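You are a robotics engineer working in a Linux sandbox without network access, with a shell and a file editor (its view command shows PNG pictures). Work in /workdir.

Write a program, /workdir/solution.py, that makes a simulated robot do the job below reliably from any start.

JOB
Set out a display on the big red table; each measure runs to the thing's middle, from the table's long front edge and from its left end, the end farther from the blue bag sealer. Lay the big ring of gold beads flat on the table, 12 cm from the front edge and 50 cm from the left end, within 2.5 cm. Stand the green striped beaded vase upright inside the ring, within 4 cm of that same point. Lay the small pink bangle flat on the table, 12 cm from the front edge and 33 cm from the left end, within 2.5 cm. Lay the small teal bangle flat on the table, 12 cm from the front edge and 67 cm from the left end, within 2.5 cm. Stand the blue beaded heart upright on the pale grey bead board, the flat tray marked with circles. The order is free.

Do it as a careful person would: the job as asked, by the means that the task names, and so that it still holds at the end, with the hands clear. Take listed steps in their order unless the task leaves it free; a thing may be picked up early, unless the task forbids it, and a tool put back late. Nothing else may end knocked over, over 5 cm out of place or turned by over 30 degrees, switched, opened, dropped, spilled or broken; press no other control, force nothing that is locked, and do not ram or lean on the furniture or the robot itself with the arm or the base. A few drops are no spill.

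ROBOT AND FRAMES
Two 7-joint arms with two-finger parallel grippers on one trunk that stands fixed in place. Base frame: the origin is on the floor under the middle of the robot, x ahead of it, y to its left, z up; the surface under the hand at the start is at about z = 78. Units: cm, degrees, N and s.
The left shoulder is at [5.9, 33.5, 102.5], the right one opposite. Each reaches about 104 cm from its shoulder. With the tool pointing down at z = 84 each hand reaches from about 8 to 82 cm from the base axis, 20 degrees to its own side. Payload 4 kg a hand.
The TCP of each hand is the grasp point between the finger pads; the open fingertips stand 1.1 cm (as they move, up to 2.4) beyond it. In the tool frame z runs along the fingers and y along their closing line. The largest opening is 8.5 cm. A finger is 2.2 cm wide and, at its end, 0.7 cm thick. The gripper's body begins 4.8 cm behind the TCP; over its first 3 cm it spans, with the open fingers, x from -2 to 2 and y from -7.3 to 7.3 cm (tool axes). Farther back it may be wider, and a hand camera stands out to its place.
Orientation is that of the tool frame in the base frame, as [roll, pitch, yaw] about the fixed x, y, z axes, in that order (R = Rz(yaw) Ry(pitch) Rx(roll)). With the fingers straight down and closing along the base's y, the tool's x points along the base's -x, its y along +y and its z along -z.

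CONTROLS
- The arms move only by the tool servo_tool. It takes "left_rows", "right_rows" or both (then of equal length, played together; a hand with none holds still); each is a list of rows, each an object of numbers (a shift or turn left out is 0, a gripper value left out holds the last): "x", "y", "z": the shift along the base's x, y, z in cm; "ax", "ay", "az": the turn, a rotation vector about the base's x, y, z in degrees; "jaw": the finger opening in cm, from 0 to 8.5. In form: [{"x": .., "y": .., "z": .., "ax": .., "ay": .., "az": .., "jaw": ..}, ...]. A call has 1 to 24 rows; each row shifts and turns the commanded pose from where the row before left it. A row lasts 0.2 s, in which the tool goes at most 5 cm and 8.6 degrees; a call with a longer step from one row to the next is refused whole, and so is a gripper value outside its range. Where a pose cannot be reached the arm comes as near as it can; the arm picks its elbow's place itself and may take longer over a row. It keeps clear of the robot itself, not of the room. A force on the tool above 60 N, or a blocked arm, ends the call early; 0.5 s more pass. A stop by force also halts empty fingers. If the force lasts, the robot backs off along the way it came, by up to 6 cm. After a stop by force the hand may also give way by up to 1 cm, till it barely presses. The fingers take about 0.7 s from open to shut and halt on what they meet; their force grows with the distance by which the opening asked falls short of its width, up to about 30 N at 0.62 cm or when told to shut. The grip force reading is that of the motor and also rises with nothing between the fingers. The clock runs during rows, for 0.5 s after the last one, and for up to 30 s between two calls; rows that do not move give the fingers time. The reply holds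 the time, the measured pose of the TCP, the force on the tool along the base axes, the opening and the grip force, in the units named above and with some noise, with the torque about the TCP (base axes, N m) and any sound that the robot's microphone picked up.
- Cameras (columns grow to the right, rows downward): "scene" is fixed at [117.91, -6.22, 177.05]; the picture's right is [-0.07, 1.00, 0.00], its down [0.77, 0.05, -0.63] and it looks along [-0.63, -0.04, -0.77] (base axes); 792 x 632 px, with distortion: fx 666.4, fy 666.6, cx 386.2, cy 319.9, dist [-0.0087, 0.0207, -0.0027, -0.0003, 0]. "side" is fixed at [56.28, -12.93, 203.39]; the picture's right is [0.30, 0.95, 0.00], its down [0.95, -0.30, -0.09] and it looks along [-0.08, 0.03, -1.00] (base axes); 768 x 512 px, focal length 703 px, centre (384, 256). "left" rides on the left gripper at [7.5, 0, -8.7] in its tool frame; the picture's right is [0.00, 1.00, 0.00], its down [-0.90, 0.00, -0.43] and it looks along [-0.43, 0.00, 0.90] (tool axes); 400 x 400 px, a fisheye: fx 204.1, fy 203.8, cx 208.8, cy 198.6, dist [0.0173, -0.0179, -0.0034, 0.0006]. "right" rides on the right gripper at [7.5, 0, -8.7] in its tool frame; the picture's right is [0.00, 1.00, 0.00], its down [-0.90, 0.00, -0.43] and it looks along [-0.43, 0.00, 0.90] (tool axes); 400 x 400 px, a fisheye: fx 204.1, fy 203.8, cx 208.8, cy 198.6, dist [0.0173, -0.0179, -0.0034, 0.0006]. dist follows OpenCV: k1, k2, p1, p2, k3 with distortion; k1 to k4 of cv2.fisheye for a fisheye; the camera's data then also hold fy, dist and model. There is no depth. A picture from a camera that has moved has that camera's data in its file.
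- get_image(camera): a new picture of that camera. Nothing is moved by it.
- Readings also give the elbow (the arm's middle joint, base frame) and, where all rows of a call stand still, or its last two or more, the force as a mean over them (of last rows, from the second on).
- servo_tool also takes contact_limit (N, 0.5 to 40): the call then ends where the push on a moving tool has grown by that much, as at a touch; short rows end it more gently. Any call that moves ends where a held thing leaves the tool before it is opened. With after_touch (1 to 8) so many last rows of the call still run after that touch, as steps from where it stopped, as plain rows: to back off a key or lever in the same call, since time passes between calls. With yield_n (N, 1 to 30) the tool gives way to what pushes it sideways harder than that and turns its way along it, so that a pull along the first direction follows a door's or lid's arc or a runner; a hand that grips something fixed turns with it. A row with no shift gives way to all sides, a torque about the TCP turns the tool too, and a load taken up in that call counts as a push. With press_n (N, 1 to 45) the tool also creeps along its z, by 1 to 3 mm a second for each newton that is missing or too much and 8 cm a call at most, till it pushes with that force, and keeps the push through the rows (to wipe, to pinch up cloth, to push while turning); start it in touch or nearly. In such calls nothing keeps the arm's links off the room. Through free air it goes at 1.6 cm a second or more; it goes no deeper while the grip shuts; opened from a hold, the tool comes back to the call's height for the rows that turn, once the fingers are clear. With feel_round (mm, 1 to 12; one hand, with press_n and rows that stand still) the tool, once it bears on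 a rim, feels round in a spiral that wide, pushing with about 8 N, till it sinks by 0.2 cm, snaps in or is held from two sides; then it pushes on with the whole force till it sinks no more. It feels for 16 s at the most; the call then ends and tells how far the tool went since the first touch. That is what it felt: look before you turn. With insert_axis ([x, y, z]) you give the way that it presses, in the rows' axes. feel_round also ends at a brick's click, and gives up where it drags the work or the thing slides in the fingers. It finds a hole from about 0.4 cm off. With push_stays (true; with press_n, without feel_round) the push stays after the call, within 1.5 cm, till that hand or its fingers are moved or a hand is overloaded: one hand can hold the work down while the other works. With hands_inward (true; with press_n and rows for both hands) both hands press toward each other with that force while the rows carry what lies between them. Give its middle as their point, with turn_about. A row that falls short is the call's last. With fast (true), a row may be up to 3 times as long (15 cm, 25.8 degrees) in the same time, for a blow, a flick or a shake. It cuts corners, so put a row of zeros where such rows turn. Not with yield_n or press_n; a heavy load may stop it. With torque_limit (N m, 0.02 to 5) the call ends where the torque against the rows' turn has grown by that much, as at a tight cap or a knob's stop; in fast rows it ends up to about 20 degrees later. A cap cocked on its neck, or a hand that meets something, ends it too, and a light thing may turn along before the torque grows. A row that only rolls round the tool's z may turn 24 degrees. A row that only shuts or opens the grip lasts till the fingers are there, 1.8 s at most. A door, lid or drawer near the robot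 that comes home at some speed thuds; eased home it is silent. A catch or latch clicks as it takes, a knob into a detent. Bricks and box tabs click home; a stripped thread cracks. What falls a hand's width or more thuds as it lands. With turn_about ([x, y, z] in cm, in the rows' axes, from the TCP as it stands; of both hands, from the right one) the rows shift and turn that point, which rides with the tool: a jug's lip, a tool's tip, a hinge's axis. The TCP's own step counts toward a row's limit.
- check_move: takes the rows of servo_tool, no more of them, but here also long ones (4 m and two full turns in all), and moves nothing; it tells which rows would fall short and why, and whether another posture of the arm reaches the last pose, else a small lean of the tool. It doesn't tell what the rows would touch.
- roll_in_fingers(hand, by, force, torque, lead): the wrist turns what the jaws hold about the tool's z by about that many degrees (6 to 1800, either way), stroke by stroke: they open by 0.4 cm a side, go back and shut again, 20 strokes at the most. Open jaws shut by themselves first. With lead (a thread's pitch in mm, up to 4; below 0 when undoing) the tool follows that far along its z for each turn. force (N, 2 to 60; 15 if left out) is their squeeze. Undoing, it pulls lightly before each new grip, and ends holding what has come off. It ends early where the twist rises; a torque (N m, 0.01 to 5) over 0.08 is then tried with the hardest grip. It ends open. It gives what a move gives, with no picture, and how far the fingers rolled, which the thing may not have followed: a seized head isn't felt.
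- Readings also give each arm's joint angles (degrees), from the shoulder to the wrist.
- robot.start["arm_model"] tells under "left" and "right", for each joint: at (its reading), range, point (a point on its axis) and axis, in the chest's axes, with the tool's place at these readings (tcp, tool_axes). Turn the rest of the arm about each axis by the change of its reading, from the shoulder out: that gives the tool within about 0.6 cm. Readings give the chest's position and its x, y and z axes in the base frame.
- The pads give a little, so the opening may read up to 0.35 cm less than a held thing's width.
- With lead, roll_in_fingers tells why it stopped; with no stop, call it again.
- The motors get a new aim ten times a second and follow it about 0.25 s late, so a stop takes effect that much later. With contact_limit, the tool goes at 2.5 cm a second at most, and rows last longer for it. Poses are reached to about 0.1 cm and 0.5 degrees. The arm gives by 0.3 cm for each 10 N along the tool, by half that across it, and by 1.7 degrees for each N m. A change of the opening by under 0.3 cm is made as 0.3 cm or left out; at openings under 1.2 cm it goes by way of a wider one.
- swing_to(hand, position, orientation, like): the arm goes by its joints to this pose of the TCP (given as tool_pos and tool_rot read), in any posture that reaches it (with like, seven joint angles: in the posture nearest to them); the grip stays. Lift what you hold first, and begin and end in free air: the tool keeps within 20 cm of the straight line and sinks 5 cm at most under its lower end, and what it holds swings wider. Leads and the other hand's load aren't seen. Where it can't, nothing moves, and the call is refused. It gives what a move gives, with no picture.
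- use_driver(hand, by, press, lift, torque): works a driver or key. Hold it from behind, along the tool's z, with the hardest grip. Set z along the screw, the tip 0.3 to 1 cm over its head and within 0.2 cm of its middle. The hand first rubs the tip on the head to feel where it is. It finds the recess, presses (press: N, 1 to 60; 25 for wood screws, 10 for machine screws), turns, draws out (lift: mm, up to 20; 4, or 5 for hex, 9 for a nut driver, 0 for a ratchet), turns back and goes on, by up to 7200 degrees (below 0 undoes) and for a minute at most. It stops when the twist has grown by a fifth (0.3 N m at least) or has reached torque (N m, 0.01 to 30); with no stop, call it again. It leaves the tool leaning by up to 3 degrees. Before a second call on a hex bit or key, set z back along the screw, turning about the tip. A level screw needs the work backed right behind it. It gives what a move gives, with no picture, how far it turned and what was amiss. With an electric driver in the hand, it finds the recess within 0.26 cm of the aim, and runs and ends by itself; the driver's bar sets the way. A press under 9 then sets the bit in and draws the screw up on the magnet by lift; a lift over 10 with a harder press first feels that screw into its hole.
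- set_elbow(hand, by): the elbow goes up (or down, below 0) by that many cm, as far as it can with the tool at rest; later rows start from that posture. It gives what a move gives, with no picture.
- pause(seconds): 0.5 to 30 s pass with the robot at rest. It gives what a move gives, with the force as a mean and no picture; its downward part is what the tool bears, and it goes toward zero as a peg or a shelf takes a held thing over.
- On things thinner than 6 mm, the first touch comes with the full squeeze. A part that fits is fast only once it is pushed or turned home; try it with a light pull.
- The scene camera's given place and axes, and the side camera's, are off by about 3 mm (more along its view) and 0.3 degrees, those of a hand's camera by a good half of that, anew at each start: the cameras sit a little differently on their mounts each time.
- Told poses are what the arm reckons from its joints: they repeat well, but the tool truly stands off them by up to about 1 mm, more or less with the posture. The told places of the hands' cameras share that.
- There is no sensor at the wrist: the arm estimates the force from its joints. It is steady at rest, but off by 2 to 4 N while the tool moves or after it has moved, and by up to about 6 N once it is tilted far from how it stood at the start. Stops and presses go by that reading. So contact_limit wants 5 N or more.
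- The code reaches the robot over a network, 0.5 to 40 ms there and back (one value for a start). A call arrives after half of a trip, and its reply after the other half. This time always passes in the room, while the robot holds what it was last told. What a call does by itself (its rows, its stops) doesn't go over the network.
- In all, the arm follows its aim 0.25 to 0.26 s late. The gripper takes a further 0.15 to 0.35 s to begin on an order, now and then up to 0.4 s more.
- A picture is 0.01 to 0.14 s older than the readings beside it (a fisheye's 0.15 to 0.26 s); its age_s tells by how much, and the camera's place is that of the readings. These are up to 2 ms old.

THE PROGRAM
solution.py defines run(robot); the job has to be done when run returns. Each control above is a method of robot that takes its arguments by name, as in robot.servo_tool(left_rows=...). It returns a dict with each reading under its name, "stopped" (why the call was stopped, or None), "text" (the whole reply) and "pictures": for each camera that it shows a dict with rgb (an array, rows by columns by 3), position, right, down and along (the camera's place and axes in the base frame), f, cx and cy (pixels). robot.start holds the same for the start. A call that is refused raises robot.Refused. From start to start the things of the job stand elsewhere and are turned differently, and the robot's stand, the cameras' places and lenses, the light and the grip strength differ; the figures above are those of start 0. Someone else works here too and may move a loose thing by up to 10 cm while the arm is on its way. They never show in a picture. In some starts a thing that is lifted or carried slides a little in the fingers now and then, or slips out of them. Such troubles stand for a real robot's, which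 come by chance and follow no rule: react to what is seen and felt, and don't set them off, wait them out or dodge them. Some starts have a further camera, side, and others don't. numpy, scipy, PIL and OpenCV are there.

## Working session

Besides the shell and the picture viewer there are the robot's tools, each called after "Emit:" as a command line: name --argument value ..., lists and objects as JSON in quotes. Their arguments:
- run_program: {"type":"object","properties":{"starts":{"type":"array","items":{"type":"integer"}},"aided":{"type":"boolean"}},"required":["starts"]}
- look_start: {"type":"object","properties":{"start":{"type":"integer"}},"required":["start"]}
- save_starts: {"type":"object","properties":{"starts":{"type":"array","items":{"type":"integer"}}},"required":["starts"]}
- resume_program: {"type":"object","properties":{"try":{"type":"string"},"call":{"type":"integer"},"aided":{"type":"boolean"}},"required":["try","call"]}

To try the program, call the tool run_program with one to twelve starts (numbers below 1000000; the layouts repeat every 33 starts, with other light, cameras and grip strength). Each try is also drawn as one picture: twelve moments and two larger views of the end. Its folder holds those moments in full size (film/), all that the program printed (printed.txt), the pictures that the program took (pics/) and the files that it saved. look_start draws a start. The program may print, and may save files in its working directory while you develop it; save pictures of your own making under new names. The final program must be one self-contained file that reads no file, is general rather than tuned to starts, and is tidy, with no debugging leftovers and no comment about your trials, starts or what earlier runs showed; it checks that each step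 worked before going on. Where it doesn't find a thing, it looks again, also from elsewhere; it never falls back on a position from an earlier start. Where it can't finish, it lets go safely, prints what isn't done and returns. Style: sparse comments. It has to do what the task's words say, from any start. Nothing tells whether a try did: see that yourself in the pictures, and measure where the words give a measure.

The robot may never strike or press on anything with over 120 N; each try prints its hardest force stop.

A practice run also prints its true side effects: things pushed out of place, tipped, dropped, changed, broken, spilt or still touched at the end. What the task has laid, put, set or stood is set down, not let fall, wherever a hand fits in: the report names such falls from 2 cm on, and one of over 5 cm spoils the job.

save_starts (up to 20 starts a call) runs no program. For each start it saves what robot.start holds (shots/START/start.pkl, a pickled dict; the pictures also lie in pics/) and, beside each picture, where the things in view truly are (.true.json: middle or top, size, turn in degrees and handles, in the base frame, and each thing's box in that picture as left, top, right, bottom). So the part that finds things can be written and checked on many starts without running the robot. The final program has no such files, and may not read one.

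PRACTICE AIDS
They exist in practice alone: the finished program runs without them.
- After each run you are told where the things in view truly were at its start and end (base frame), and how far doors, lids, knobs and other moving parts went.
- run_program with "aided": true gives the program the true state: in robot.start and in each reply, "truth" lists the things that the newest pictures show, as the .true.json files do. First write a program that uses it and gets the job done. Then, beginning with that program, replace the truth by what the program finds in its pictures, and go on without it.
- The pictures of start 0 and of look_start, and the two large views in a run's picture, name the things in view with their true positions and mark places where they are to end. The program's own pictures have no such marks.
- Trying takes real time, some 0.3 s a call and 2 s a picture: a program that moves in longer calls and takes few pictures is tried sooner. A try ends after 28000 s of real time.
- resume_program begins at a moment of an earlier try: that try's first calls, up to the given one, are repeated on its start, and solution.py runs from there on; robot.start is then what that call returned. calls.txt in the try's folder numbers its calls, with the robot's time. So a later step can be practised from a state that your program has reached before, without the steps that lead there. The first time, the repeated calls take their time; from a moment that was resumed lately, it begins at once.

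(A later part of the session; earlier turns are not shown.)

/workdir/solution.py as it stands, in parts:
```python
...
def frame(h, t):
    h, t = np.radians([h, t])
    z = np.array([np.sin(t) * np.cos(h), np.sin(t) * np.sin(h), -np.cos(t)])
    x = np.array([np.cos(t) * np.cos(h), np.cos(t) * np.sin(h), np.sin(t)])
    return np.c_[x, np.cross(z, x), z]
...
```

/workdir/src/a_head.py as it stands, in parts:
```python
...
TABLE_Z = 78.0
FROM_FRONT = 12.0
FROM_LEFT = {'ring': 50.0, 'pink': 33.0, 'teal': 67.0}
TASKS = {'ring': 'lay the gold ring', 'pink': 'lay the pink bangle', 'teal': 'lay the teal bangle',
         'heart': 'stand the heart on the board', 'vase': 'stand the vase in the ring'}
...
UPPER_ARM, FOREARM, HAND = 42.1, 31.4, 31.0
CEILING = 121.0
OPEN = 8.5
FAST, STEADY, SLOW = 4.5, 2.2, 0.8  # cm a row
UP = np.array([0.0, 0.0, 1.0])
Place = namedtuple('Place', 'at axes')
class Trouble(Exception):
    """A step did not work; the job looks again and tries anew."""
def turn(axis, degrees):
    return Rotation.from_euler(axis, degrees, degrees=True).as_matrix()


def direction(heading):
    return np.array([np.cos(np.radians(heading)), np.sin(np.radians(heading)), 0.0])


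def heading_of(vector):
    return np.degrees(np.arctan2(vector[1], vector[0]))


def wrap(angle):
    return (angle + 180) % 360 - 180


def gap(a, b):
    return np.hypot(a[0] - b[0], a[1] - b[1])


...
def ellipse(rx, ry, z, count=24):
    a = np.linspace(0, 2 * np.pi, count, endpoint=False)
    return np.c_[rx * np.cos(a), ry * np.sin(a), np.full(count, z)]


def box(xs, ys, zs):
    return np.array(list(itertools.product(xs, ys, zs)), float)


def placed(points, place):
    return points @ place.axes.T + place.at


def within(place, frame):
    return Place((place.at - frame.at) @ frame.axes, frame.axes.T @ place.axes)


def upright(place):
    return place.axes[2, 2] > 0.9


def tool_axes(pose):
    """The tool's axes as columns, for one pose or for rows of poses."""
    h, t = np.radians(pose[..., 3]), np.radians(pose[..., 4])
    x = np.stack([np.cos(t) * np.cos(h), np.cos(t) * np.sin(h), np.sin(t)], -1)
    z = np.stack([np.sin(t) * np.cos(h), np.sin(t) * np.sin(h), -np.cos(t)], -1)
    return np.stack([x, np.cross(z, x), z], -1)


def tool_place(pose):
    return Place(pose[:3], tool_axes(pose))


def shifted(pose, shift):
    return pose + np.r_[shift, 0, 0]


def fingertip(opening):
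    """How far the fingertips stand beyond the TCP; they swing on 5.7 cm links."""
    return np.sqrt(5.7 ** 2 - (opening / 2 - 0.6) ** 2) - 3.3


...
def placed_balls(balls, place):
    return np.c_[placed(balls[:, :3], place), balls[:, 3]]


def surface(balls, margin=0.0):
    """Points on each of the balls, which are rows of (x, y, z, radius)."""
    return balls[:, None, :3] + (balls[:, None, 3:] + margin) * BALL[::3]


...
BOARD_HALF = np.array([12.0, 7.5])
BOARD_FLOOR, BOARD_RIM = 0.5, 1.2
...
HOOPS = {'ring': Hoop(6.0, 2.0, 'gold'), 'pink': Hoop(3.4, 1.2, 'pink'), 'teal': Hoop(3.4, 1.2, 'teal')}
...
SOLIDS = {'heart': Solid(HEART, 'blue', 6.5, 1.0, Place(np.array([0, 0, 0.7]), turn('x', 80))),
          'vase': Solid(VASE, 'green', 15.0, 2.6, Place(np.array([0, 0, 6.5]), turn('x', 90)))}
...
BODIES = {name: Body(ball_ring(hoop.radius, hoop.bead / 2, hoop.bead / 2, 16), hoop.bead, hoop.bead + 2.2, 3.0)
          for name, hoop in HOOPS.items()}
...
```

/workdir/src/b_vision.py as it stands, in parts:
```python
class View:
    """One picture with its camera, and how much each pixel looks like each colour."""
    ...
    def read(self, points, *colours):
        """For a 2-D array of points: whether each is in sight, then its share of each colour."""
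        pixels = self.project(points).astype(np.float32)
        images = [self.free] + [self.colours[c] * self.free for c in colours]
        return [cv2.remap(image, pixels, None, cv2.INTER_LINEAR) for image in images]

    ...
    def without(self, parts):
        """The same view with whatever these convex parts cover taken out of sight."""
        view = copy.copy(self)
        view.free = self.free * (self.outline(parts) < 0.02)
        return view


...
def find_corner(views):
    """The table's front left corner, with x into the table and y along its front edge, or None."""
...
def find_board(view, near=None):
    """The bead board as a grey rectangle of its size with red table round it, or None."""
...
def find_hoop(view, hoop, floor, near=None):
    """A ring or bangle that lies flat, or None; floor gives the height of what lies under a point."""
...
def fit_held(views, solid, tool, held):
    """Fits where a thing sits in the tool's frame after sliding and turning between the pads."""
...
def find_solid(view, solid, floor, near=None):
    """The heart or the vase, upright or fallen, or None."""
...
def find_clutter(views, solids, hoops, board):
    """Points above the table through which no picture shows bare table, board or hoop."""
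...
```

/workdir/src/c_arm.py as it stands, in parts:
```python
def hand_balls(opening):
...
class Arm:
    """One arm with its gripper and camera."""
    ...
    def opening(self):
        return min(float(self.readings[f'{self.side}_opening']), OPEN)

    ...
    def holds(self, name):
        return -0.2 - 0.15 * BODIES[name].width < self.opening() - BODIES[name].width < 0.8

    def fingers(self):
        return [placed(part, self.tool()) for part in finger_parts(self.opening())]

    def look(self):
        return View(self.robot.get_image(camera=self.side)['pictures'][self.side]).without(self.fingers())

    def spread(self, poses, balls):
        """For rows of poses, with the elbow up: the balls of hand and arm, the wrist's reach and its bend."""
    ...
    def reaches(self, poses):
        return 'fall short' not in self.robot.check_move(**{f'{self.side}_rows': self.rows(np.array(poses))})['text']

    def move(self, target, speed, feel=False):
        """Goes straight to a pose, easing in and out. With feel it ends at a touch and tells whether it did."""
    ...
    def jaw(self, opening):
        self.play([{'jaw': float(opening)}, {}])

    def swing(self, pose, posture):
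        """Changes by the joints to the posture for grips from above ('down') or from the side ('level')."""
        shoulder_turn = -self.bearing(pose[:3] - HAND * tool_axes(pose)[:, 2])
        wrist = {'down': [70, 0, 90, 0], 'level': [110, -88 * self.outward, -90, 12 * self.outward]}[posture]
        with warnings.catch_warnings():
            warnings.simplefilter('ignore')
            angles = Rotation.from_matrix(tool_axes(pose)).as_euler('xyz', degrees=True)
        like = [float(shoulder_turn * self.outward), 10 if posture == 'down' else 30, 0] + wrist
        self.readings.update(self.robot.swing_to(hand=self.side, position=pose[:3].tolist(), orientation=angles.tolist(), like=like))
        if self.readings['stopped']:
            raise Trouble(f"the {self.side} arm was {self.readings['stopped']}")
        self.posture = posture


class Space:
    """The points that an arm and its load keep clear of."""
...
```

```bash
cd /workdir && python - <<'E'
s=open('src/c_arm.py').read()
a=s.index("        shoulder_turn = -self"); b=s.index("        if self.readings['stopped']:\n            raise Trouble(f\"the {self.side} arm was {self.readings")
s=s[:a]+'''        shoulder_turn = -self.outward * self.bearing(pose[:3] - HAND * tool_axes(pose)[:, 2])
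        like = [float(shoulder_turn)] + {'down': [10, 0, 70, 0, 90, 0], 'level': [30, 0, 110, 88, -90, -12]}[posture]
        with warnings.catch_warnings():
            warnings.simplefilter('ignore')
            angles = Rotation.from_matrix(tool_axes(pose)).as_euler('xyz', degrees=True).tolist()
        self.readings.update(self.robot.swing_to(hand=self.side, position=pose[:3].tolist(), orientation=angles, like=like))
'''+s[b:]
open('src/c_arm.py','w').write(s)
E
cat > src/d_job.py <<'E'
class Table:
    """What is known of the table and the things on it."""

    def __init__(self):
        self.corner = None
        self.where = {}
        self.unsure = set()
        self.views = []
        self.clutter = np.zeros((0, 3))

    def point(self, from_front, from_left):
        return placed(np.array([from_front, -from_left, 0.0]), self.corner)

    def inset(self, point):
        """How far a point lies inside the table's front edge and left end."""
        depth, across, _ = (point[:3] - self.corner.at) @ self.corner.axes
        return min(depth, -across)

    def board_inset(self, point):
        board = self.where.get('board')
        return -np.inf if board is None else (BOARD_HALF - np.abs((point[:3] - board.at) @ board.axes)[:2]).min()

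    def floor(self, point):
        return TABLE_Z + (BOARD_FLOOR if self.board_inset(point) > 0 else 0.0)

    def balls(self, names):
        return [placed_balls(BODIES[name].balls, self.where[name]) for name in names if name in self.where]

    def shapes(self, names, margin):
        return [part for balls in self.balls(names) for part in surface(balls, margin)]

    def find(self, view, name):
        near = self.where.get(name)
        view = view.without(self.shapes(set(SOLIDS) - {name}, 0.3))
        if name == 'board':
            return find_board(view, near)
        if name in HOOPS:
            return find_hoop(view, HOOPS[name], self.floor, near)
        return find_solid(view, SOLIDS[name], self.floor, near)

    def measure(self, view, name):
        """Takes a thing's place from a close view, and tells whether it was seen."""
        place = self.find(view, name)
        if place is not None:
            self.where[name] = place
            self.unsure.discard(name)
        return place is not None

    def glance(self, views, names):
        """Checks known places against distant views; a thing that is new, moved or unseen becomes unsure."""
        for name in names:
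            old = self.where.get(name)
            nearest = sorted(views, key=lambda view: 0 if old is None else gap(view.at, old.at))
            new = next(filter(None, (self.find(view, name) for view in nearest)), None)
            if new is None:
                self.unsure.add(name)
            elif old is None or upright(new) != upright(old) or gap(new.at, old.at) > (1.0 if name in HOOPS else 2.5):
                self.where[name] = new
                self.unsure.add(name)

    def map_clutter(self):
        discs = [placed(ellipse(hoop.radius + hoop.bead, hoop.radius + hoop.bead, hoop.bead / 2), self.where[name])
                 for name, hoop in HOOPS.items() if name in self.where]
        board = [placed(ellipse(1, 1, 0) * 0.7 + corner, self.where['board'])
                 for corner in box(*np.outer(BOARD_HALF, (-1, 1)), (BOARD_RIM,))] if 'board' in self.where else []
        points = find_clutter(self.views, self.shapes(SOLIDS, 1.5), discs, [np.vstack(board)] if board else [])
        for balls in self.balls(BODIES):
            points = points[(np.linalg.norm(points[:, None] - balls[:, :3], axis=2) - balls[:, 3]).min(1) > 2.5]
        self.clutter = points[[self.board_inset(point) < -1 for point in points]] if len(points) else points

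    def space(self, ignore=(), more=()):
        return Space([self.clutter, *self.shapes(set(BODIES) - set(ignore), 0.0), *more])

    def done(self, name):
        place = self.where.get(name)
        if place is None or self.corner is None or not upright(place):
            return False
        if name == 'heart':
            return self.board_inset(place.at) > 3
        if name == 'vase':
            return self.done('ring') and gap(place.at, self.where['ring'].at) < 2.2
        return gap(place.at, self.point(FROM_FRONT, FROM_LEFT[name])) < 1.4

    def goals(self, name):
        """The points where a thing may be set for good now, the best first."""
        if name in HOOPS:
            return [self.point(FROM_FRONT, FROM_LEFT[name])]
        if name == 'vase':
            return [self.where['ring'].at] if self.done('ring') else []
        if 'board' not in self.where or any(self.board_inset(self.where[n].at) > -3 for n in HOOPS if n in self.where):
            return []
        return list(placed(box((0, -3, 3), (0, -1.5, 1.5), (BOARD_FLOOR,)), self.where['board']))

    def spare_spots(self, name):
        """Points near a thing where it would be in the way of nothing, the nearest first."""
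        goals = [self.point(FROM_FRONT, from_left) for from_left in FROM_LEFT.values()]
        spots = [self.point(depth, along) for depth in (10, 14, 18) for along in range(9, 112, 4)]
        spots = [spot for spot in spots if min(gap(spot, goal) for goal in goals) > 16]
        return sorted(spots, key=lambda spot: gap(spot, self.where[name].at))[:12]


def grips(arm, name, place):
    """Poses in which the arm could take a thing, and how awkward each is."""
    bearing, options = arm.bearing(place.at), []
    if name in HOOPS:
        for side, swivel, tilt in itertools.product((-90, 90), range(-60, 61, 12), range(0, 41, 4)):
            pose = np.r_[place.at, bearing + swivel, tilt]
            tip = HOOPS[name].radius * direction(pose[3] + side) + min(tilt / 36, 0.7) * direction(pose[3])
            tip[2] = 0.2 + 1.1 * np.sin(np.radians(tilt))
            options.append((shifted(pose, tip - fingertip(HOOPS[name].bead) * tool_axes(pose)[:, 2]), swivel))
    elif name == 'heart' and upright(place):
        for end, tilt in itertools.product((0, 180), range(0, 41, 2)):
            swivel = wrap(heading_of(place.axes[:, 0]) + end - bearing)
            pose = np.r_[place.at + 7.0 * UP, bearing + swivel, tilt]
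            if abs(swivel) < 125:
                options.append((shifted(pose, -0.9 * tool_axes(pose)[:, 2]), swivel))
    elif name == 'vase' and upright(place):
        options = [(np.r_[place.at + 25.7 * UP, bearing - arm.outward * (55 + swivel), 90], swivel) for swivel in (0, -10, 10, 20)]
    return (np.array([pose for pose, _ in options]).reshape(-1, 5),
            np.array([0.3 * min(pose[4], 45) + (swivel / 25) ** 2 for pose, swivel in options]))


def settings(arm, name, held, spots):
    """Poses that stand a held thing upright on one of the spots, and how awkward each is."""
    tilt = np.degrees(np.arctan2(held.axes[0, 2], -held.axes[2, 2]))
    usual, swivels = (-55 * arm.outward, (0, -10, 10, 20)) if name == 'vase' else (0, range(-72, 73, 12))
    options = [(np.r_[spot, arm.bearing(spot) + usual - arm.outward * swivel, tilt], gap(spot, spots[0]) + (swivel / 25) ** 2)
               for spot in spots for swivel in swivels]
    poses = np.array([pose for pose, _ in options]).reshape(-1, 5)
    poses[:, :3] -= tool_axes(poses) @ held.at
    return poses, np.array([cost for _, cost in options])


def way_in(name, pose):
    """The shift from a grip to where the fingers are clear of the thing."""
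    return -13 * tool_axes(pose)[:, 2] if name == 'vase' else 7 * UP


def viewpoints(target, headings, tilts, distances):
    """Poses whose camera sees the target clear of the fingers, in the order given."""
    options = np.array([np.r_[target, heading, tilt, distance]
                        for heading, distance, tilt in itertools.product(headings, distances, tilts)])
    axes = tool_axes(options)
    options[:, :3] -= axes[..., 2] * options[:, 5:] + 5 * axes[..., 0]
    return options[options[:, 2] <= CEILING, :5]


class Job:
    def __init__(self, robot):
        self.robot = robot
        readings = dict(robot.start)
        self.arms = [Arm(robot, side, readings) for side in ('left', 'right')]
        self.table = Table()
        self.tries = Counter()
        self.failed_grips = {name: [] for name in TASKS}
        self.set_aside = set()

    def other(self, arm):
        return self.arms[arm is self.arms[0]]

    def space(self, arm, ignore=()):
        other = self.other(arm)
        centres, radii, _, _ = other.spread(other.pose()[None], hand_balls(other.opening()))
        return self.table.space(ignore, [surface(np.c_[centres[0], radii], 1.0)])

    def follow(self, arm, target, held=None):
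        """Takes the hand, with its load if held says how it sits, to a pose by a way that is clear and in reach."""
        balls = hand_balls(arm.opening())
        if held is None:
            routes = self.space(arm).routes(arm, target, balls, 0.0, lambda pose: pose[0] > 30)
        else:
            balls = np.vstack([balls, placed_balls(BODIES[arm.load].balls, held)])
            routes = self.space(arm, [arm.load]).routes(
                arm, target, balls, 4.0, lambda pose: self.table.inset(placed(held.at, tool_place(pose))) > 8)
        route = next((route for route in routes if not route or arm.reaches(route)), None)
        if route is None:
            raise Trouble(f'the {arm.side} arm finds no clear way')
        for pose in route:
            arm.move(pose, FAST if held is None else STEADY)

    def change_posture(self, arm, posture):
        """Swings the empty hand high above the table, where it is farthest from the vase."""
        spots = [np.array([44.0, arm.outward * y, CEILING]) for y in (12, 32, 52)]
        spot = max(spots, key=lambda at: min(gap(at, self.table.where['vase'].at), 26) if 'vase' in self.table.where else 0)
        poses = {'down': np.r_[spot, arm.bearing(spot), 8], 'level': np.r_[spot, arm.bearing(spot) - 55 * arm.outward, 90]}
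        self.follow(arm, poses[arm.posture])
        arm.swing(poses[posture], posture)

    def travel(self, arm, target):
        """Takes an empty hand to a pose, with the other one out of the way unless it holds something."""
        other = self.other(arm)
        if other.load is None and target is not arm.lookout:
            self.travel(other, other.lookout)
        if arm.posture is None:
            arm.move(shifted(arm.pose(), (arm.lookout - arm.pose())[2] * UP), FAST)
            arm.swing(arm.lookout, 'down')
        posture = 'level' if target[4] > 75 else 'down'
        if posture != arm.posture:
            self.change_posture(arm, posture)
        if np.abs(arm.pose() - target).max() > 1.0:
            self.follow(arm, target)

    def look(self, arm):
        self.table.views.append(arm.look())
        return self.table.views[-1]

    def look_from(self, options):
        """Looks from the best of the options: pairs of an arm and rows of poses, the earlier ones preferred."""
        rated = [(cost + i, arm, pose) for arm, poses in options if len(poses)
                 for space in [self.space(arm) if self.other(arm).load else self.table.space()]
                 for i, (cost, pose) in enumerate(zip(space.cost(arm, poses, hand_balls(OPEN)), poses))]
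        cost, arm, pose = min(rated, key=lambda option: option[0], default=(np.inf, None, None))
        if cost == np.inf:
            raise Trouble('no hand can get a close look')
        self.travel(arm, pose)
        return self.look(arm)

    def survey(self):
        """Looks over the whole table from both lookouts and with the fixed cameras."""
        for arm in sorted(self.arms, key=lambda arm: arm.pose()[2]):
            self.travel(arm, arm.lookout)
            if arm.opening() < OPEN - 0.5:
                arm.jaw(OPEN)
        self.table.views = []
        self.table.glance([self.look(arm) for arm in self.arms], ['vase', 'heart', 'board', *HOOPS])
        self.table.corner = self.table.corner or find_corner(self.table.views)
        self.search([name for name in ('vase', 'heart', 'board', *HOOPS) if name not in self.table.where])
        for camera in ('scene', 'side'):
            if camera in self.robot.start['pictures']:
                self.table.views.append(View(self.robot.get_image(camera=camera)['pictures'][camera]))
        self.table.map_clutter()

    def search(self, names):
        """Looks from further places for things that aren't found, and for the table's corner."""
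        for (swivel, distance, tilt), arm in itertools.product(((-20, 56, 28), (28, 46, 10), (-35, 46, 10), (10, 58, 28)), self.arms[::-1]):
            names = [name for name in names if name not in self.table.where]
            if not names and self.table.corner is not None:
                return
            at = arm.shoulder + distance * direction(swivel * arm.outward)
            self.travel(arm, np.r_[at[:2], CEILING - 1, swivel * arm.outward, tilt])
            self.table.glance([self.look(arm)], names)
            self.table.corner = self.table.corner or find_corner([view for view in self.table.views if view.fisheye])

    def inspect(self, name):
        """Measures a thing from close by, and searches for it if it isn't where it was."""
        for _ in range(2):
            self.search([name])
            if name not in self.table.where:
                break
            place = self.table.where[name]
            top = placed(30 * UP, place) if name == 'vase' and upright(place) else placed(3 * UP, place)
            arms = sorted(self.arms, key=lambda arm: gap(arm.shoulder, top))
            distances = (11, 14) if top[2] > 100 else (20, 27, 34)
            options = [(arm, viewpoints(top, arm.bearing(top) + np.array([0, -30, 30]), (5, 15, 28, 40), distances))
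                       for arm in arms if gap(arm.shoulder, top) < gap(arms[0].shoulder, top) + 8]
            if self.table.measure(self.look_from(options), name):
                return
            del self.table.where[name]
        raise Trouble(f'the {name} is not to be seen')

    def best_setting(self, space, arm, name, held, spots):
        poses, awkward = settings(arm, name, held, spots)
        if not len(poses):
            return np.inf, None
        hand = hand_balls(BODIES[name].jaw)
        load = placed_balls(BODIES[name].balls * (1, 1, 1, 0 if name == 'vase' else 1), held)
        costs = awkward + space.cost(arm, poses, np.vstack([hand, load]))
        costs += space.cost(arm, np.array([shifted(pose, way_in(name, pose)) for pose in poses]), hand)
        return costs.min(), poses[costs.argmin()]

    def plan(self, name, spots):
        """The arm and grip that best take a thing to one of the spots, or None."""
        place, space = self.table.where[name], self.table.space([name])
        hand, best = hand_balls(BODIES[name].jaw), (np.inf, None)
        for arm in self.arms:
            poses, costs = grips(arm, name, place)
            if not len(poses):
                continue
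            costs += space.cost(arm, poses, hand)
            costs += space.cost(arm, np.array([shifted(pose, way_in(name, pose)) for pose in poses]), hand)
            for failed_arm, failed in self.failed_grips[name]:
                costs += 8 * (failed_arm is arm) * (np.abs(poses - failed) < (2, 2, 2, 8, 3)).all(1)
            for i in np.argsort(costs):
                if costs[i] >= best[0]:
                    break
                cost = costs[i] + self.best_setting(space, arm, name, within(place, tool_place(poses[i])), spots)[0]
                if cost < best[0]:
                    best = cost, (arm, poses[i])
        return best[1]

    def aim(self, arm, name, pose, limit):
        """Looks at the thing once more and gives the grip that follows its small shift."""
        old = self.table.where[name]
        if not self.table.measure(arm.look(), name):
            raise Trouble(f'the {name} has gone from under the hand')
        new = self.table.where[name]
        swivel = (heading_of(new.axes[:, 0]) - heading_of(old.axes[:, 0]) + 90) % 180 - 90
        if gap(new.at, old.at) > limit or abs(swivel) > 15 or upright(new) != upright(old):
            raise Trouble(f'the {name} has moved')
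        shift = new.at - old.at
        if name == 'vase':  # seen from the side, its distance is less sure than it was from above
            shift = tool_axes(pose)[:, 1] * (shift @ tool_axes(pose)[:, 1])
            self.table.where[name] = Place(old.at + shift, old.axes)
        return np.r_[old.at + shift + turn('z', swivel) @ (pose[:3] - old.at), pose[3] + swivel, pose[4]]

    def take(self, arm, name, pose):
        """Closes the hand on a thing, looking at it on the way in, and lifts it. Gives its place in the tool's frame."""
        body, out = BODIES[name], way_in(name, pose)
        if name == 'vase':
            self.travel(arm, shifted(pose, out + 12 * UP))
            self.aim(arm, name, pose, 4.0)
            if arm.move(shifted(pose, out), STEADY, feel=True):
                raise Trouble('the hand met something on its way to the vase')
        else:
            self.travel(arm, shifted(pose, out))
            arm.jaw(body.jaw)
        for share, limit in ((0.5, 2.5), (0.0, 1.2)):
            pose = self.aim(arm, name, pose, limit)
            arm.move(shifted(pose, out * min(2 * share + 0.5, 1)), SLOW, feel=True)
            if arm.move(shifted(pose, out * share), SLOW, feel=True) and np.linalg.norm((arm.pose() - pose)[:3]) > 0.5:
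                raise Trouble(f'the hand met something on its way to the {name}')
        if np.linalg.norm((arm.pose() - pose)[:3]) > 0.12:
            arm.move(pose, SLOW, feel=True)
        if name != 'vase':
            self.aim(arm, name, pose, 0.9)
        arm.jaw(0)
        if not arm.holds(name):
            raise Trouble(f'the fingers missed the {name}')
        arm.load = name
        self.table.unsure.add(name)
        held = within(self.table.where[name], arm.tool())
        arm.move(shifted(arm.pose(), body.lift * UP), SLOW)
        return held if name in HOOPS else Place(held.at * (1, 0, 1), held.axes)

    def watch(self, arm, name, held):
        """Has the free hand look at a held heart or vase from the side, and gives how it sits now."""
        helper, tool = self.other(arm), arm.tool()
        self.table.where[name] = Place(placed(held.at, tool), tool.axes @ held.axes)
        middle = placed(0.6 * SOLIDS[name].middle * UP, self.table.where[name])
        across = helper.bearing(middle) + (arm.pose()[3] - helper.bearing(middle)) % 180 - 90
        headings = across + np.sign(helper.bearing(middle) - across) * np.array([0, 20, 40, 60])
        view = self.look_from([(helper, viewpoints(middle, headings, (45, 35), (22, 29)))])
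        view = view.without(arm.fingers())
        self.table.measure(view, 'ring' if name == 'vase' else 'board')
        seen, overlap = fit_held([view, arm.look()], SOLIDS[name], tool, held)
        print('watch', name, seen.at - held.at, np.degrees(np.arctan2(seen.axes[0, 2], -seen.axes[2, 2]) - np.arctan2(held.axes[0, 2], -held.axes[2, 2])), overlap)
        self.travel(helper, helper.lookout)
        return held

    def put(self, arm, name, held, spots_for):
        """Carries a held thing to one of its spots, sets it down and draws the hand back."""
        lift, pose = BODIES[name].lift * UP, None
        for looked in (False, True):
            pose = self.best_setting(self.table.space([name]), arm, name, held, spots_for(name))[1]
            if pose is None:
                raise Trouble(f'there is no room to set the {name} down')
            self.follow(arm, shifted(pose, lift), held)
            if name in SOLIDS and not looked:
                held = self.watch(arm, name, held)
        if name == 'vase' or np.linalg.norm((arm.pose() - pose)[:3] - lift) > 0.2:
            arm.move(shifted(pose, lift), SLOW)
        if arm.move(shifted(pose, (0.0 if name in HOOPS else -0.5) * UP), SLOW, feel=True) and arm.pose()[2] > pose[2] + 1.0:
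            arm.move(shifted(pose, lift), SLOW)
            raise Trouble(f'the {name} met something before it was down')
        self.table.where[name] = Place(placed(held.at, tool_place(pose)), np.eye(3) if name in HOOPS else tool_axes(pose) @ held.axes)
        self.release(arm, name)

    def release(self, arm, name):
        arm.load = None
        if name in SOLIDS:
            arm.jaw(min(arm.opening() + 0.7, OPEN))
        arm.jaw(BODIES[name].jaw)
        arm.move(shifted(arm.pose(), way_in(name, arm.pose())), STEADY)

    def shift(self, name, spots_for):
        """Moves a thing to one of its spots. Tells whether there was a way to try it."""
        self.table.map_clutter()
        plan = self.plan(name, spots_for(name))
        if plan is None:
            return False
        arm, pose = plan
        self.tries[name] += 1
        origin, held = self.table.where[name].at, None
        try:
            held = self.take(arm, name, pose)
            self.put(arm, name, held, spots_for)
        except (Trouble, self.robot.Refused) as trouble:
            print(trouble)
            self.failed_grips[name].append(plan)
            self.let_go(arm, name, held, origin)
        else:
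            self.inspect(name)
        return True

    def let_go(self, arm, name, held, origin):
        """After a step that failed: sets down what is still held, and backs the hand away."""
        self.table.unsure.add(name)
        if arm.load and arm.holds(name):
            try:
                if held is not None:
                    return self.put(arm, name, held, lambda _: [origin] + self.table.spare_spots(name))
            except (Trouble, self.robot.Refused) as trouble:
                print(trouble)
        if arm.load and arm.holds(name):
            arm.move(shifted(arm.pose(), -25 * UP), SLOW, feel=True)
        if arm.pose()[2] < self.table.floor(origin) + (27 if name == 'vase' else 13):
            self.release(arm, name)
        arm.load = None

    def step(self):
        """Moves the next thing that needs it. Tells whether there was anything to try."""
        table = self.table
        todo = [name for name in TASKS if not table.done(name) and name in table.where and self.tries[name] < 5]
        for name in todo:
            support = {'heart': 'board', 'vase': 'ring'}.get(name)
            if support in table.unsure:
                self.inspect(support)
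            if table.goals(name):
                self.inspect(name)
                if table.done(name) or self.shift(name, table.goals):
                    return True
        for name in reversed(todo):
            if name not in self.set_aside:
                self.set_aside.add(name)
                self.inspect(name)
                if self.shift(name, table.spare_spots):
                    return True
        for name in [name for name in ('board', *TASKS) if name in table.unsure and name in table.where]:
            self.inspect(name)
        return any(not table.done(name) and name not in todo and name in table.where and self.tries[name] < 5 for name in TASKS)

    def run(self):
        for _ in range(20):
            try:
                self.survey()
                if self.table.corner is None or not self.step():
                    break
            except (Trouble, self.robot.Refused) as trouble:
                print(trouble)
        for arm in self.arms:
            try:
                self.travel(arm, arm.lookout)
            except (Trouble, self.robot.Refused) as trouble:
                print(trouble)
        left = [task for name, task in TASKS.items() if not self.table.done(name)]
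        print('Not done: ' + '; '.join(left) if left else 'The display is set out.')


def run(robot):
    Job(robot).run()
E
cat > src/z_dev.py <<'E'


# ---- development logging (not in the final file) ----
import pickle, time, traceback
np.set_printoptions(precision=2, suppress=True, linewidth=200)
LOG, CALLS = [], []
def note(*a):
    with open('out.txt', 'a') as f: print(*a, file=f)
def stack():
    return '>'.join(f.name for f in traceback.extract_stack()[:-2] if f.name in ('survey','search','inspect','take','put','watch','release','let_go','aim','change_posture','follow','stand_up'))
class Spy:
    def __init__(s, r): s.r = r; s.start = r.start; s.Refused = r.Refused; s.st = {k: v for k, v in r.start.items() if k not in ('pictures', 'arm_model')}; s.n = 0
    def __getattr__(s, name):
        def f(**kw):
            s.n += 1
            try: r = getattr(s.r, name)(**kw)
            except s.Refused as e: note(s.n, name, 'REFUSED', e); raise
            s.st.update({k: v for k, v in r.items() if k not in ('pictures',)})
            if name == 'get_image':
                LOG.append(dict(tag=stack(), n=s.n, cam=kw['camera'], pic=r['pictures'][kw['camera']], truth=r.get('truth'), st=dict(s.st))); note(s.n, 'pic', len(LOG) - 1, kw['camera'], stack())
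            elif name == 'check_move':
                if 'fall short' in r['text']: note(s.n, 'check', r['text'][:400])
            else:
                h = kw.get('hand') or ('left' if 'left_rows' in kw else 'right')
                CALLS.append((stack(), h, dict(s.st)))
                note(s.n, name[:5], h[0], 't=%.0f' % r['clock'], Arm(None, h, r).pose(), 'o', r[h + '_opening'], 'F', r[h + '_contact_force'], 'q', np.round(r[h + '_joint angles']).astype(int).tolist(), stack(), (r['stopped'] or '')[:70], *[l for l in r['text'].split('\n') if 'sound' in l or 'hear' in l or 'thud' in l or 'short' in l])
            return r
        return f
_find, _plan, _print = Table.find, Job.plan, print
def print(*a):
    note('PRINT', *a)
    if a[0] != 'watch': _print(*a)
def find(self, view, name):
    p = _find(self, view, name)
    note('     find', name, None if p is None else (p.at, '%.0f' % heading_of(p.axes[:, 0]), 'up' if upright(p) else 'LYING'))
    return p
def plan(self, name, spots):
    t = time.time(); p = _plan(self, name, spots); note('   PLAN', name, p and (p[0].side, p[1]), '%.1fs' % (time.time() - t))
    CALLS.append(('plan', name, dict(where={k: tuple(v) for k, v in self.table.where.items()}, clutter=self.table.clutter.astype(np.float16), corner=tuple(self.table.corner))))
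    return p
Table.find, Job.plan = find, plan
def run(robot):
    job = Job(Spy(robot))
    try: job.run()
    finally:
        note('CORNER', job.table.corner and job.table.corner.at, 'WHERE', {k: v.at for k, v in job.table.where.items()})
        pickle.dump(LOG, open('log.pkl', 'wb')); pickle.dump(CALLS, open('calls.pkl', 'wb'))
E
cat > build.sh <<'E'
#!/bin/bash
cd /workdir
if [ "$1" = final ]; then cat src/a_head.py src/b_vision.py src/c_arm.py src/d_job.py > solution.py; else cat src/a_head.py src/b_vision.py src/c_arm.py src/d_job.py src/z_dev.py > solution.py; fi
python -c "import solution" && wc -l solution.py
E
chmod +x build.sh; cp solution.py aided_explore.py; ./build.sh
```

```text
1089 solution.py
```

Emit:
run_program --starts '[1]'

```text
start 1: the program crashed; ended at 2 s after 1 calls; force stops 0; side effects: none; picture: runs/006_start1/film.png
truly, at the start (base frame, cm): bead ring middle [57.3, -18.7, 79.0], turned -4.0 degrees; threading table front edge top [57.5, -9.0, 78.0], turned -90.0 degrees; striped beaded vase middle [53.6, -64.4, 93.4], turned 111.0 degrees; bead bangle middle [81.4, 0.0, 79.1], turned -90.0 degrees; bead bangle middle [81.9, -10.0, 79.1], turned -90.0 degrees; beaded heart middle [60.6, 35.5, 83.4], turned 169.0 degrees; bead board top [81.4, -5.0, 78.5], turned -90.0 degrees; beaded duck middle [74.3, 21.5, 81.7], turned -110.0 degrees; thread spool middle [78.4, 14.0, 80.2], turned -90.0 degrees
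truly, at the end (base frame, cm): bead ring middle [57.3, -18.7, 79.0], turned -4.0 degrees; threading table front edge top [57.5, -9.0, 78.0], turned -90.0 degrees; striped beaded vase middle [53.6, -64.4, 93.4], turned 111.0 degrees; bead bangle middle [81.4, 0.0, 79.1], turned -90.0 degrees; bead bangle middle [81.9, -10.0, 79.1], turned -90.0 degrees; beaded heart middle [60.6, 35.5, 83.4], turned 169.0 degrees; bead board top [81.4, -5.0, 78.5], turned -90.0 degrees
st):
  File "solution.py", line 1086, in run
    try: job.run()
         ~~~~~~~^^
  File "solution.py", line 1027, in run
    self.survey()
    ~~~~~~~~~~~^^
  File "solution.py", line 813, in survey
    self.travel(arm, arm.lookout)
    ~~~~~~~~~~~^^^^^^^^^^^^^^^^^^
  File "solution.py", line 787, in travel
    arm.move(shifted(arm.pose(), (arm.lookout - arm.pose())[2] * UP), FAST)
    ~~~~~~~~^^^^^^^^^^^^^^^^^^^^^^^^^^^^^^^^^^^^^^^^^^^^^^^^^^^^^^^^^^^^^^^
  File "solution.py", line 523, in move
    stopped = self.play(rows, **({'contact_limit': 6.0} if feel else {}))
  File "solution.py", line 508, in play
    self.readings.update(self.robot.servo_tool(**{f'{self.side}_rows': rows}, **limits))
                         ~~~~~~~~~~~~~~~~~~~~~^^^^^^^^^^^^^^^^^^^^^^^^^^^^^^^^^^^^^^^^^
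  File "solution.py", line 1068, in f
    note(s.n, name[:5], h[0], 't=%.0f' % r['clock'], Arm(None, h, r).pose(), 'o', r[h + '_opening'], 'F', r[h + '_contact_force'], 'q', np.round(r[h + '_joint angles']).astype(int).tolist(), stack(), (r['stopped'] or '')[:70], *[l for l in r['text'].split('\n') if 'sound' in l or 'hear' in l or 'thud' in l or 'short' in l])
    ~~~~^^^^^^^^^^^^^^^^^^^^^^^^^^^^^^^^^^^^^^^^^^^^^^^^^^^^^^^^^^^^^^^^^^^^^^^^^^^^^^^^^^^^^^^^^^^^^^^^^^^^^^^^^^^^^^^^^^^^^^^^^^^^^^^^^^^^^^^^^^^^^^^^^^^^^^^^^^^^^^^^^^^^^^^^^^^^^^^^^^^^^^^^^^^^^^^^^^^^^^^^^^^^^^^^^^^^^^^^^^^^^^^^^^^^^^^^^^^^^^^^^^^^^^^^^^^^^^^^^^^^^^^^^^^^^^^^^^^^^^^^^^^^^^^^^^^^^^^^^^^^^^^^^^^^^^^^^^^^^
  File "solution.py", line 1050, in note
    with open('out.txt', 'a') as f: print(*a, file=f)
                                    ~~~~~^^^^^^^^^^^^
TypeError: print() got an unexpected keyword argument 'file'

During handling of the above exception, another exception occurred:

Traceback (most recent call last):
  File "solution.py", line 1088, in run
    note('CORNER', job.table.corner and job.table.corner.at, 'WHERE', {k: v.at for k, v in job.table.where.items()})
    ~~~~^^^^^^^^^^^^^^^^^^^^^^^^^^^^^^^^^^^^^^^^^^^^^^^^^^^^^^^^^^^^^^^^^^^^^^^^^^^^^^^^^^^^^^^^^^^^^^^^^^^^^^^^^^^^
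  File "solution.py", line 1050, in note
    with open('out.txt', 'a') as f: print(*a, file=f)
                                    ~~~~~^^^^^^^^^^^^
TypeError: print() got an unexpected keyword argument 'file'
```

```bash
cd /workdir && sed -i "s/as f: print(\*a, file=f)/as f: _print(*a, file=f)/" src/z_dev.py && ./build.sh && wc -l src/*
```

```text
1089 solution.py
  141 src/a_head.py
  287 src/b_vision.py
  164 src/c_arm.py
  450 src/d_job.py
   47 src/z_dev.py
 1089 total
```

Emit:
run_program --starts '[1]'

```text
start 1: the program ran to its end; ended at 1657 s after 1435 calls; force stops 0; side effects: none; picture: runs/007_start1/film.png
truly, at the start (base frame, cm): bead ring middle [57.3, -18.7, 79.0], turned -4.0 degrees; threading table front edge top [57.5, -9.0, 78.0], turned -90.0 degrees; striped beaded vase middle [53.6, -64.4, 93.4], turned 111.0 degrees; bead bangle middle [81.4, 0.0, 79.1], turned -90.0 degrees; bead bangle middle [81.9, -10.0, 79.1], turned -90.0 degrees; beaded heart middle [60.6, 35.5, 83.4], turned 169.0 degrees; bead board top [81.4, -5.0, 78.5], turned -90.0 degrees; beaded duck middle [74.3, 21.5, 81.7], turned -110.0 degrees; thread spool middle [78.4, 14.0, 80.2], turned -90.0 degrees
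truly, at the end (base frame, cm): bead ring middle [57.2, 6.4, 79.0], turned 6.0 degrees; threading table front edge top [57.5, -9.0, 78.0], turned -90.0 degrees; striped beaded vase middle [57.6, 6.3, 93.4], turned 173.0 degrees; bead bangle middle [57.1, 23.6, 78.6], turned -65.0 degrees; bead bangle middle [57.3, -10.3, 78.6], turned -89.0 degrees; beaded heart middle [81.2, -5.9, 83.9], turned 152.0 degrees; bead board top [81.5, -5.1, 78.5], turned -90.0 degrees; jar lid middle [78.4, -28.5, 87.4], turned -90.0 degrees
truly, parts that move: bag sealer time dial turns from 0 (shut) to 180 (open) degrees: 0 at the start, 0 to 0 on the way, 0 at the end; bag sealer power switch turns from -28 (shut) to 28 (open) degrees: -28 at the start, -28 to -28 on the way, -28 at the end; counting scale tare button slides from 0 (shut) to 2 (open) mm: -0 at the start, -0 to -0 on the way, -0 at the end; bead spinner power switch turns from -28 (shut) to 28 (open) degrees: -28 at the start, -28 to -28 on the way, -28 at the end
the ring is not to be seen
the ring is not to be seen
the ring is not to be seen
the ring is not to be seen
the ring is not to be seen
the ring is not to be seen
the ring is not to be seen
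the ring is not to be seen
the ring is not to be seen
the ring is not to be seen
the ring is not to be seen
the ring is not to be seen
the ring is not to be seen
the ring is not to be seen
the ring is not to be seen
Not done: lay the gold ring; stand the vase in the ring
```

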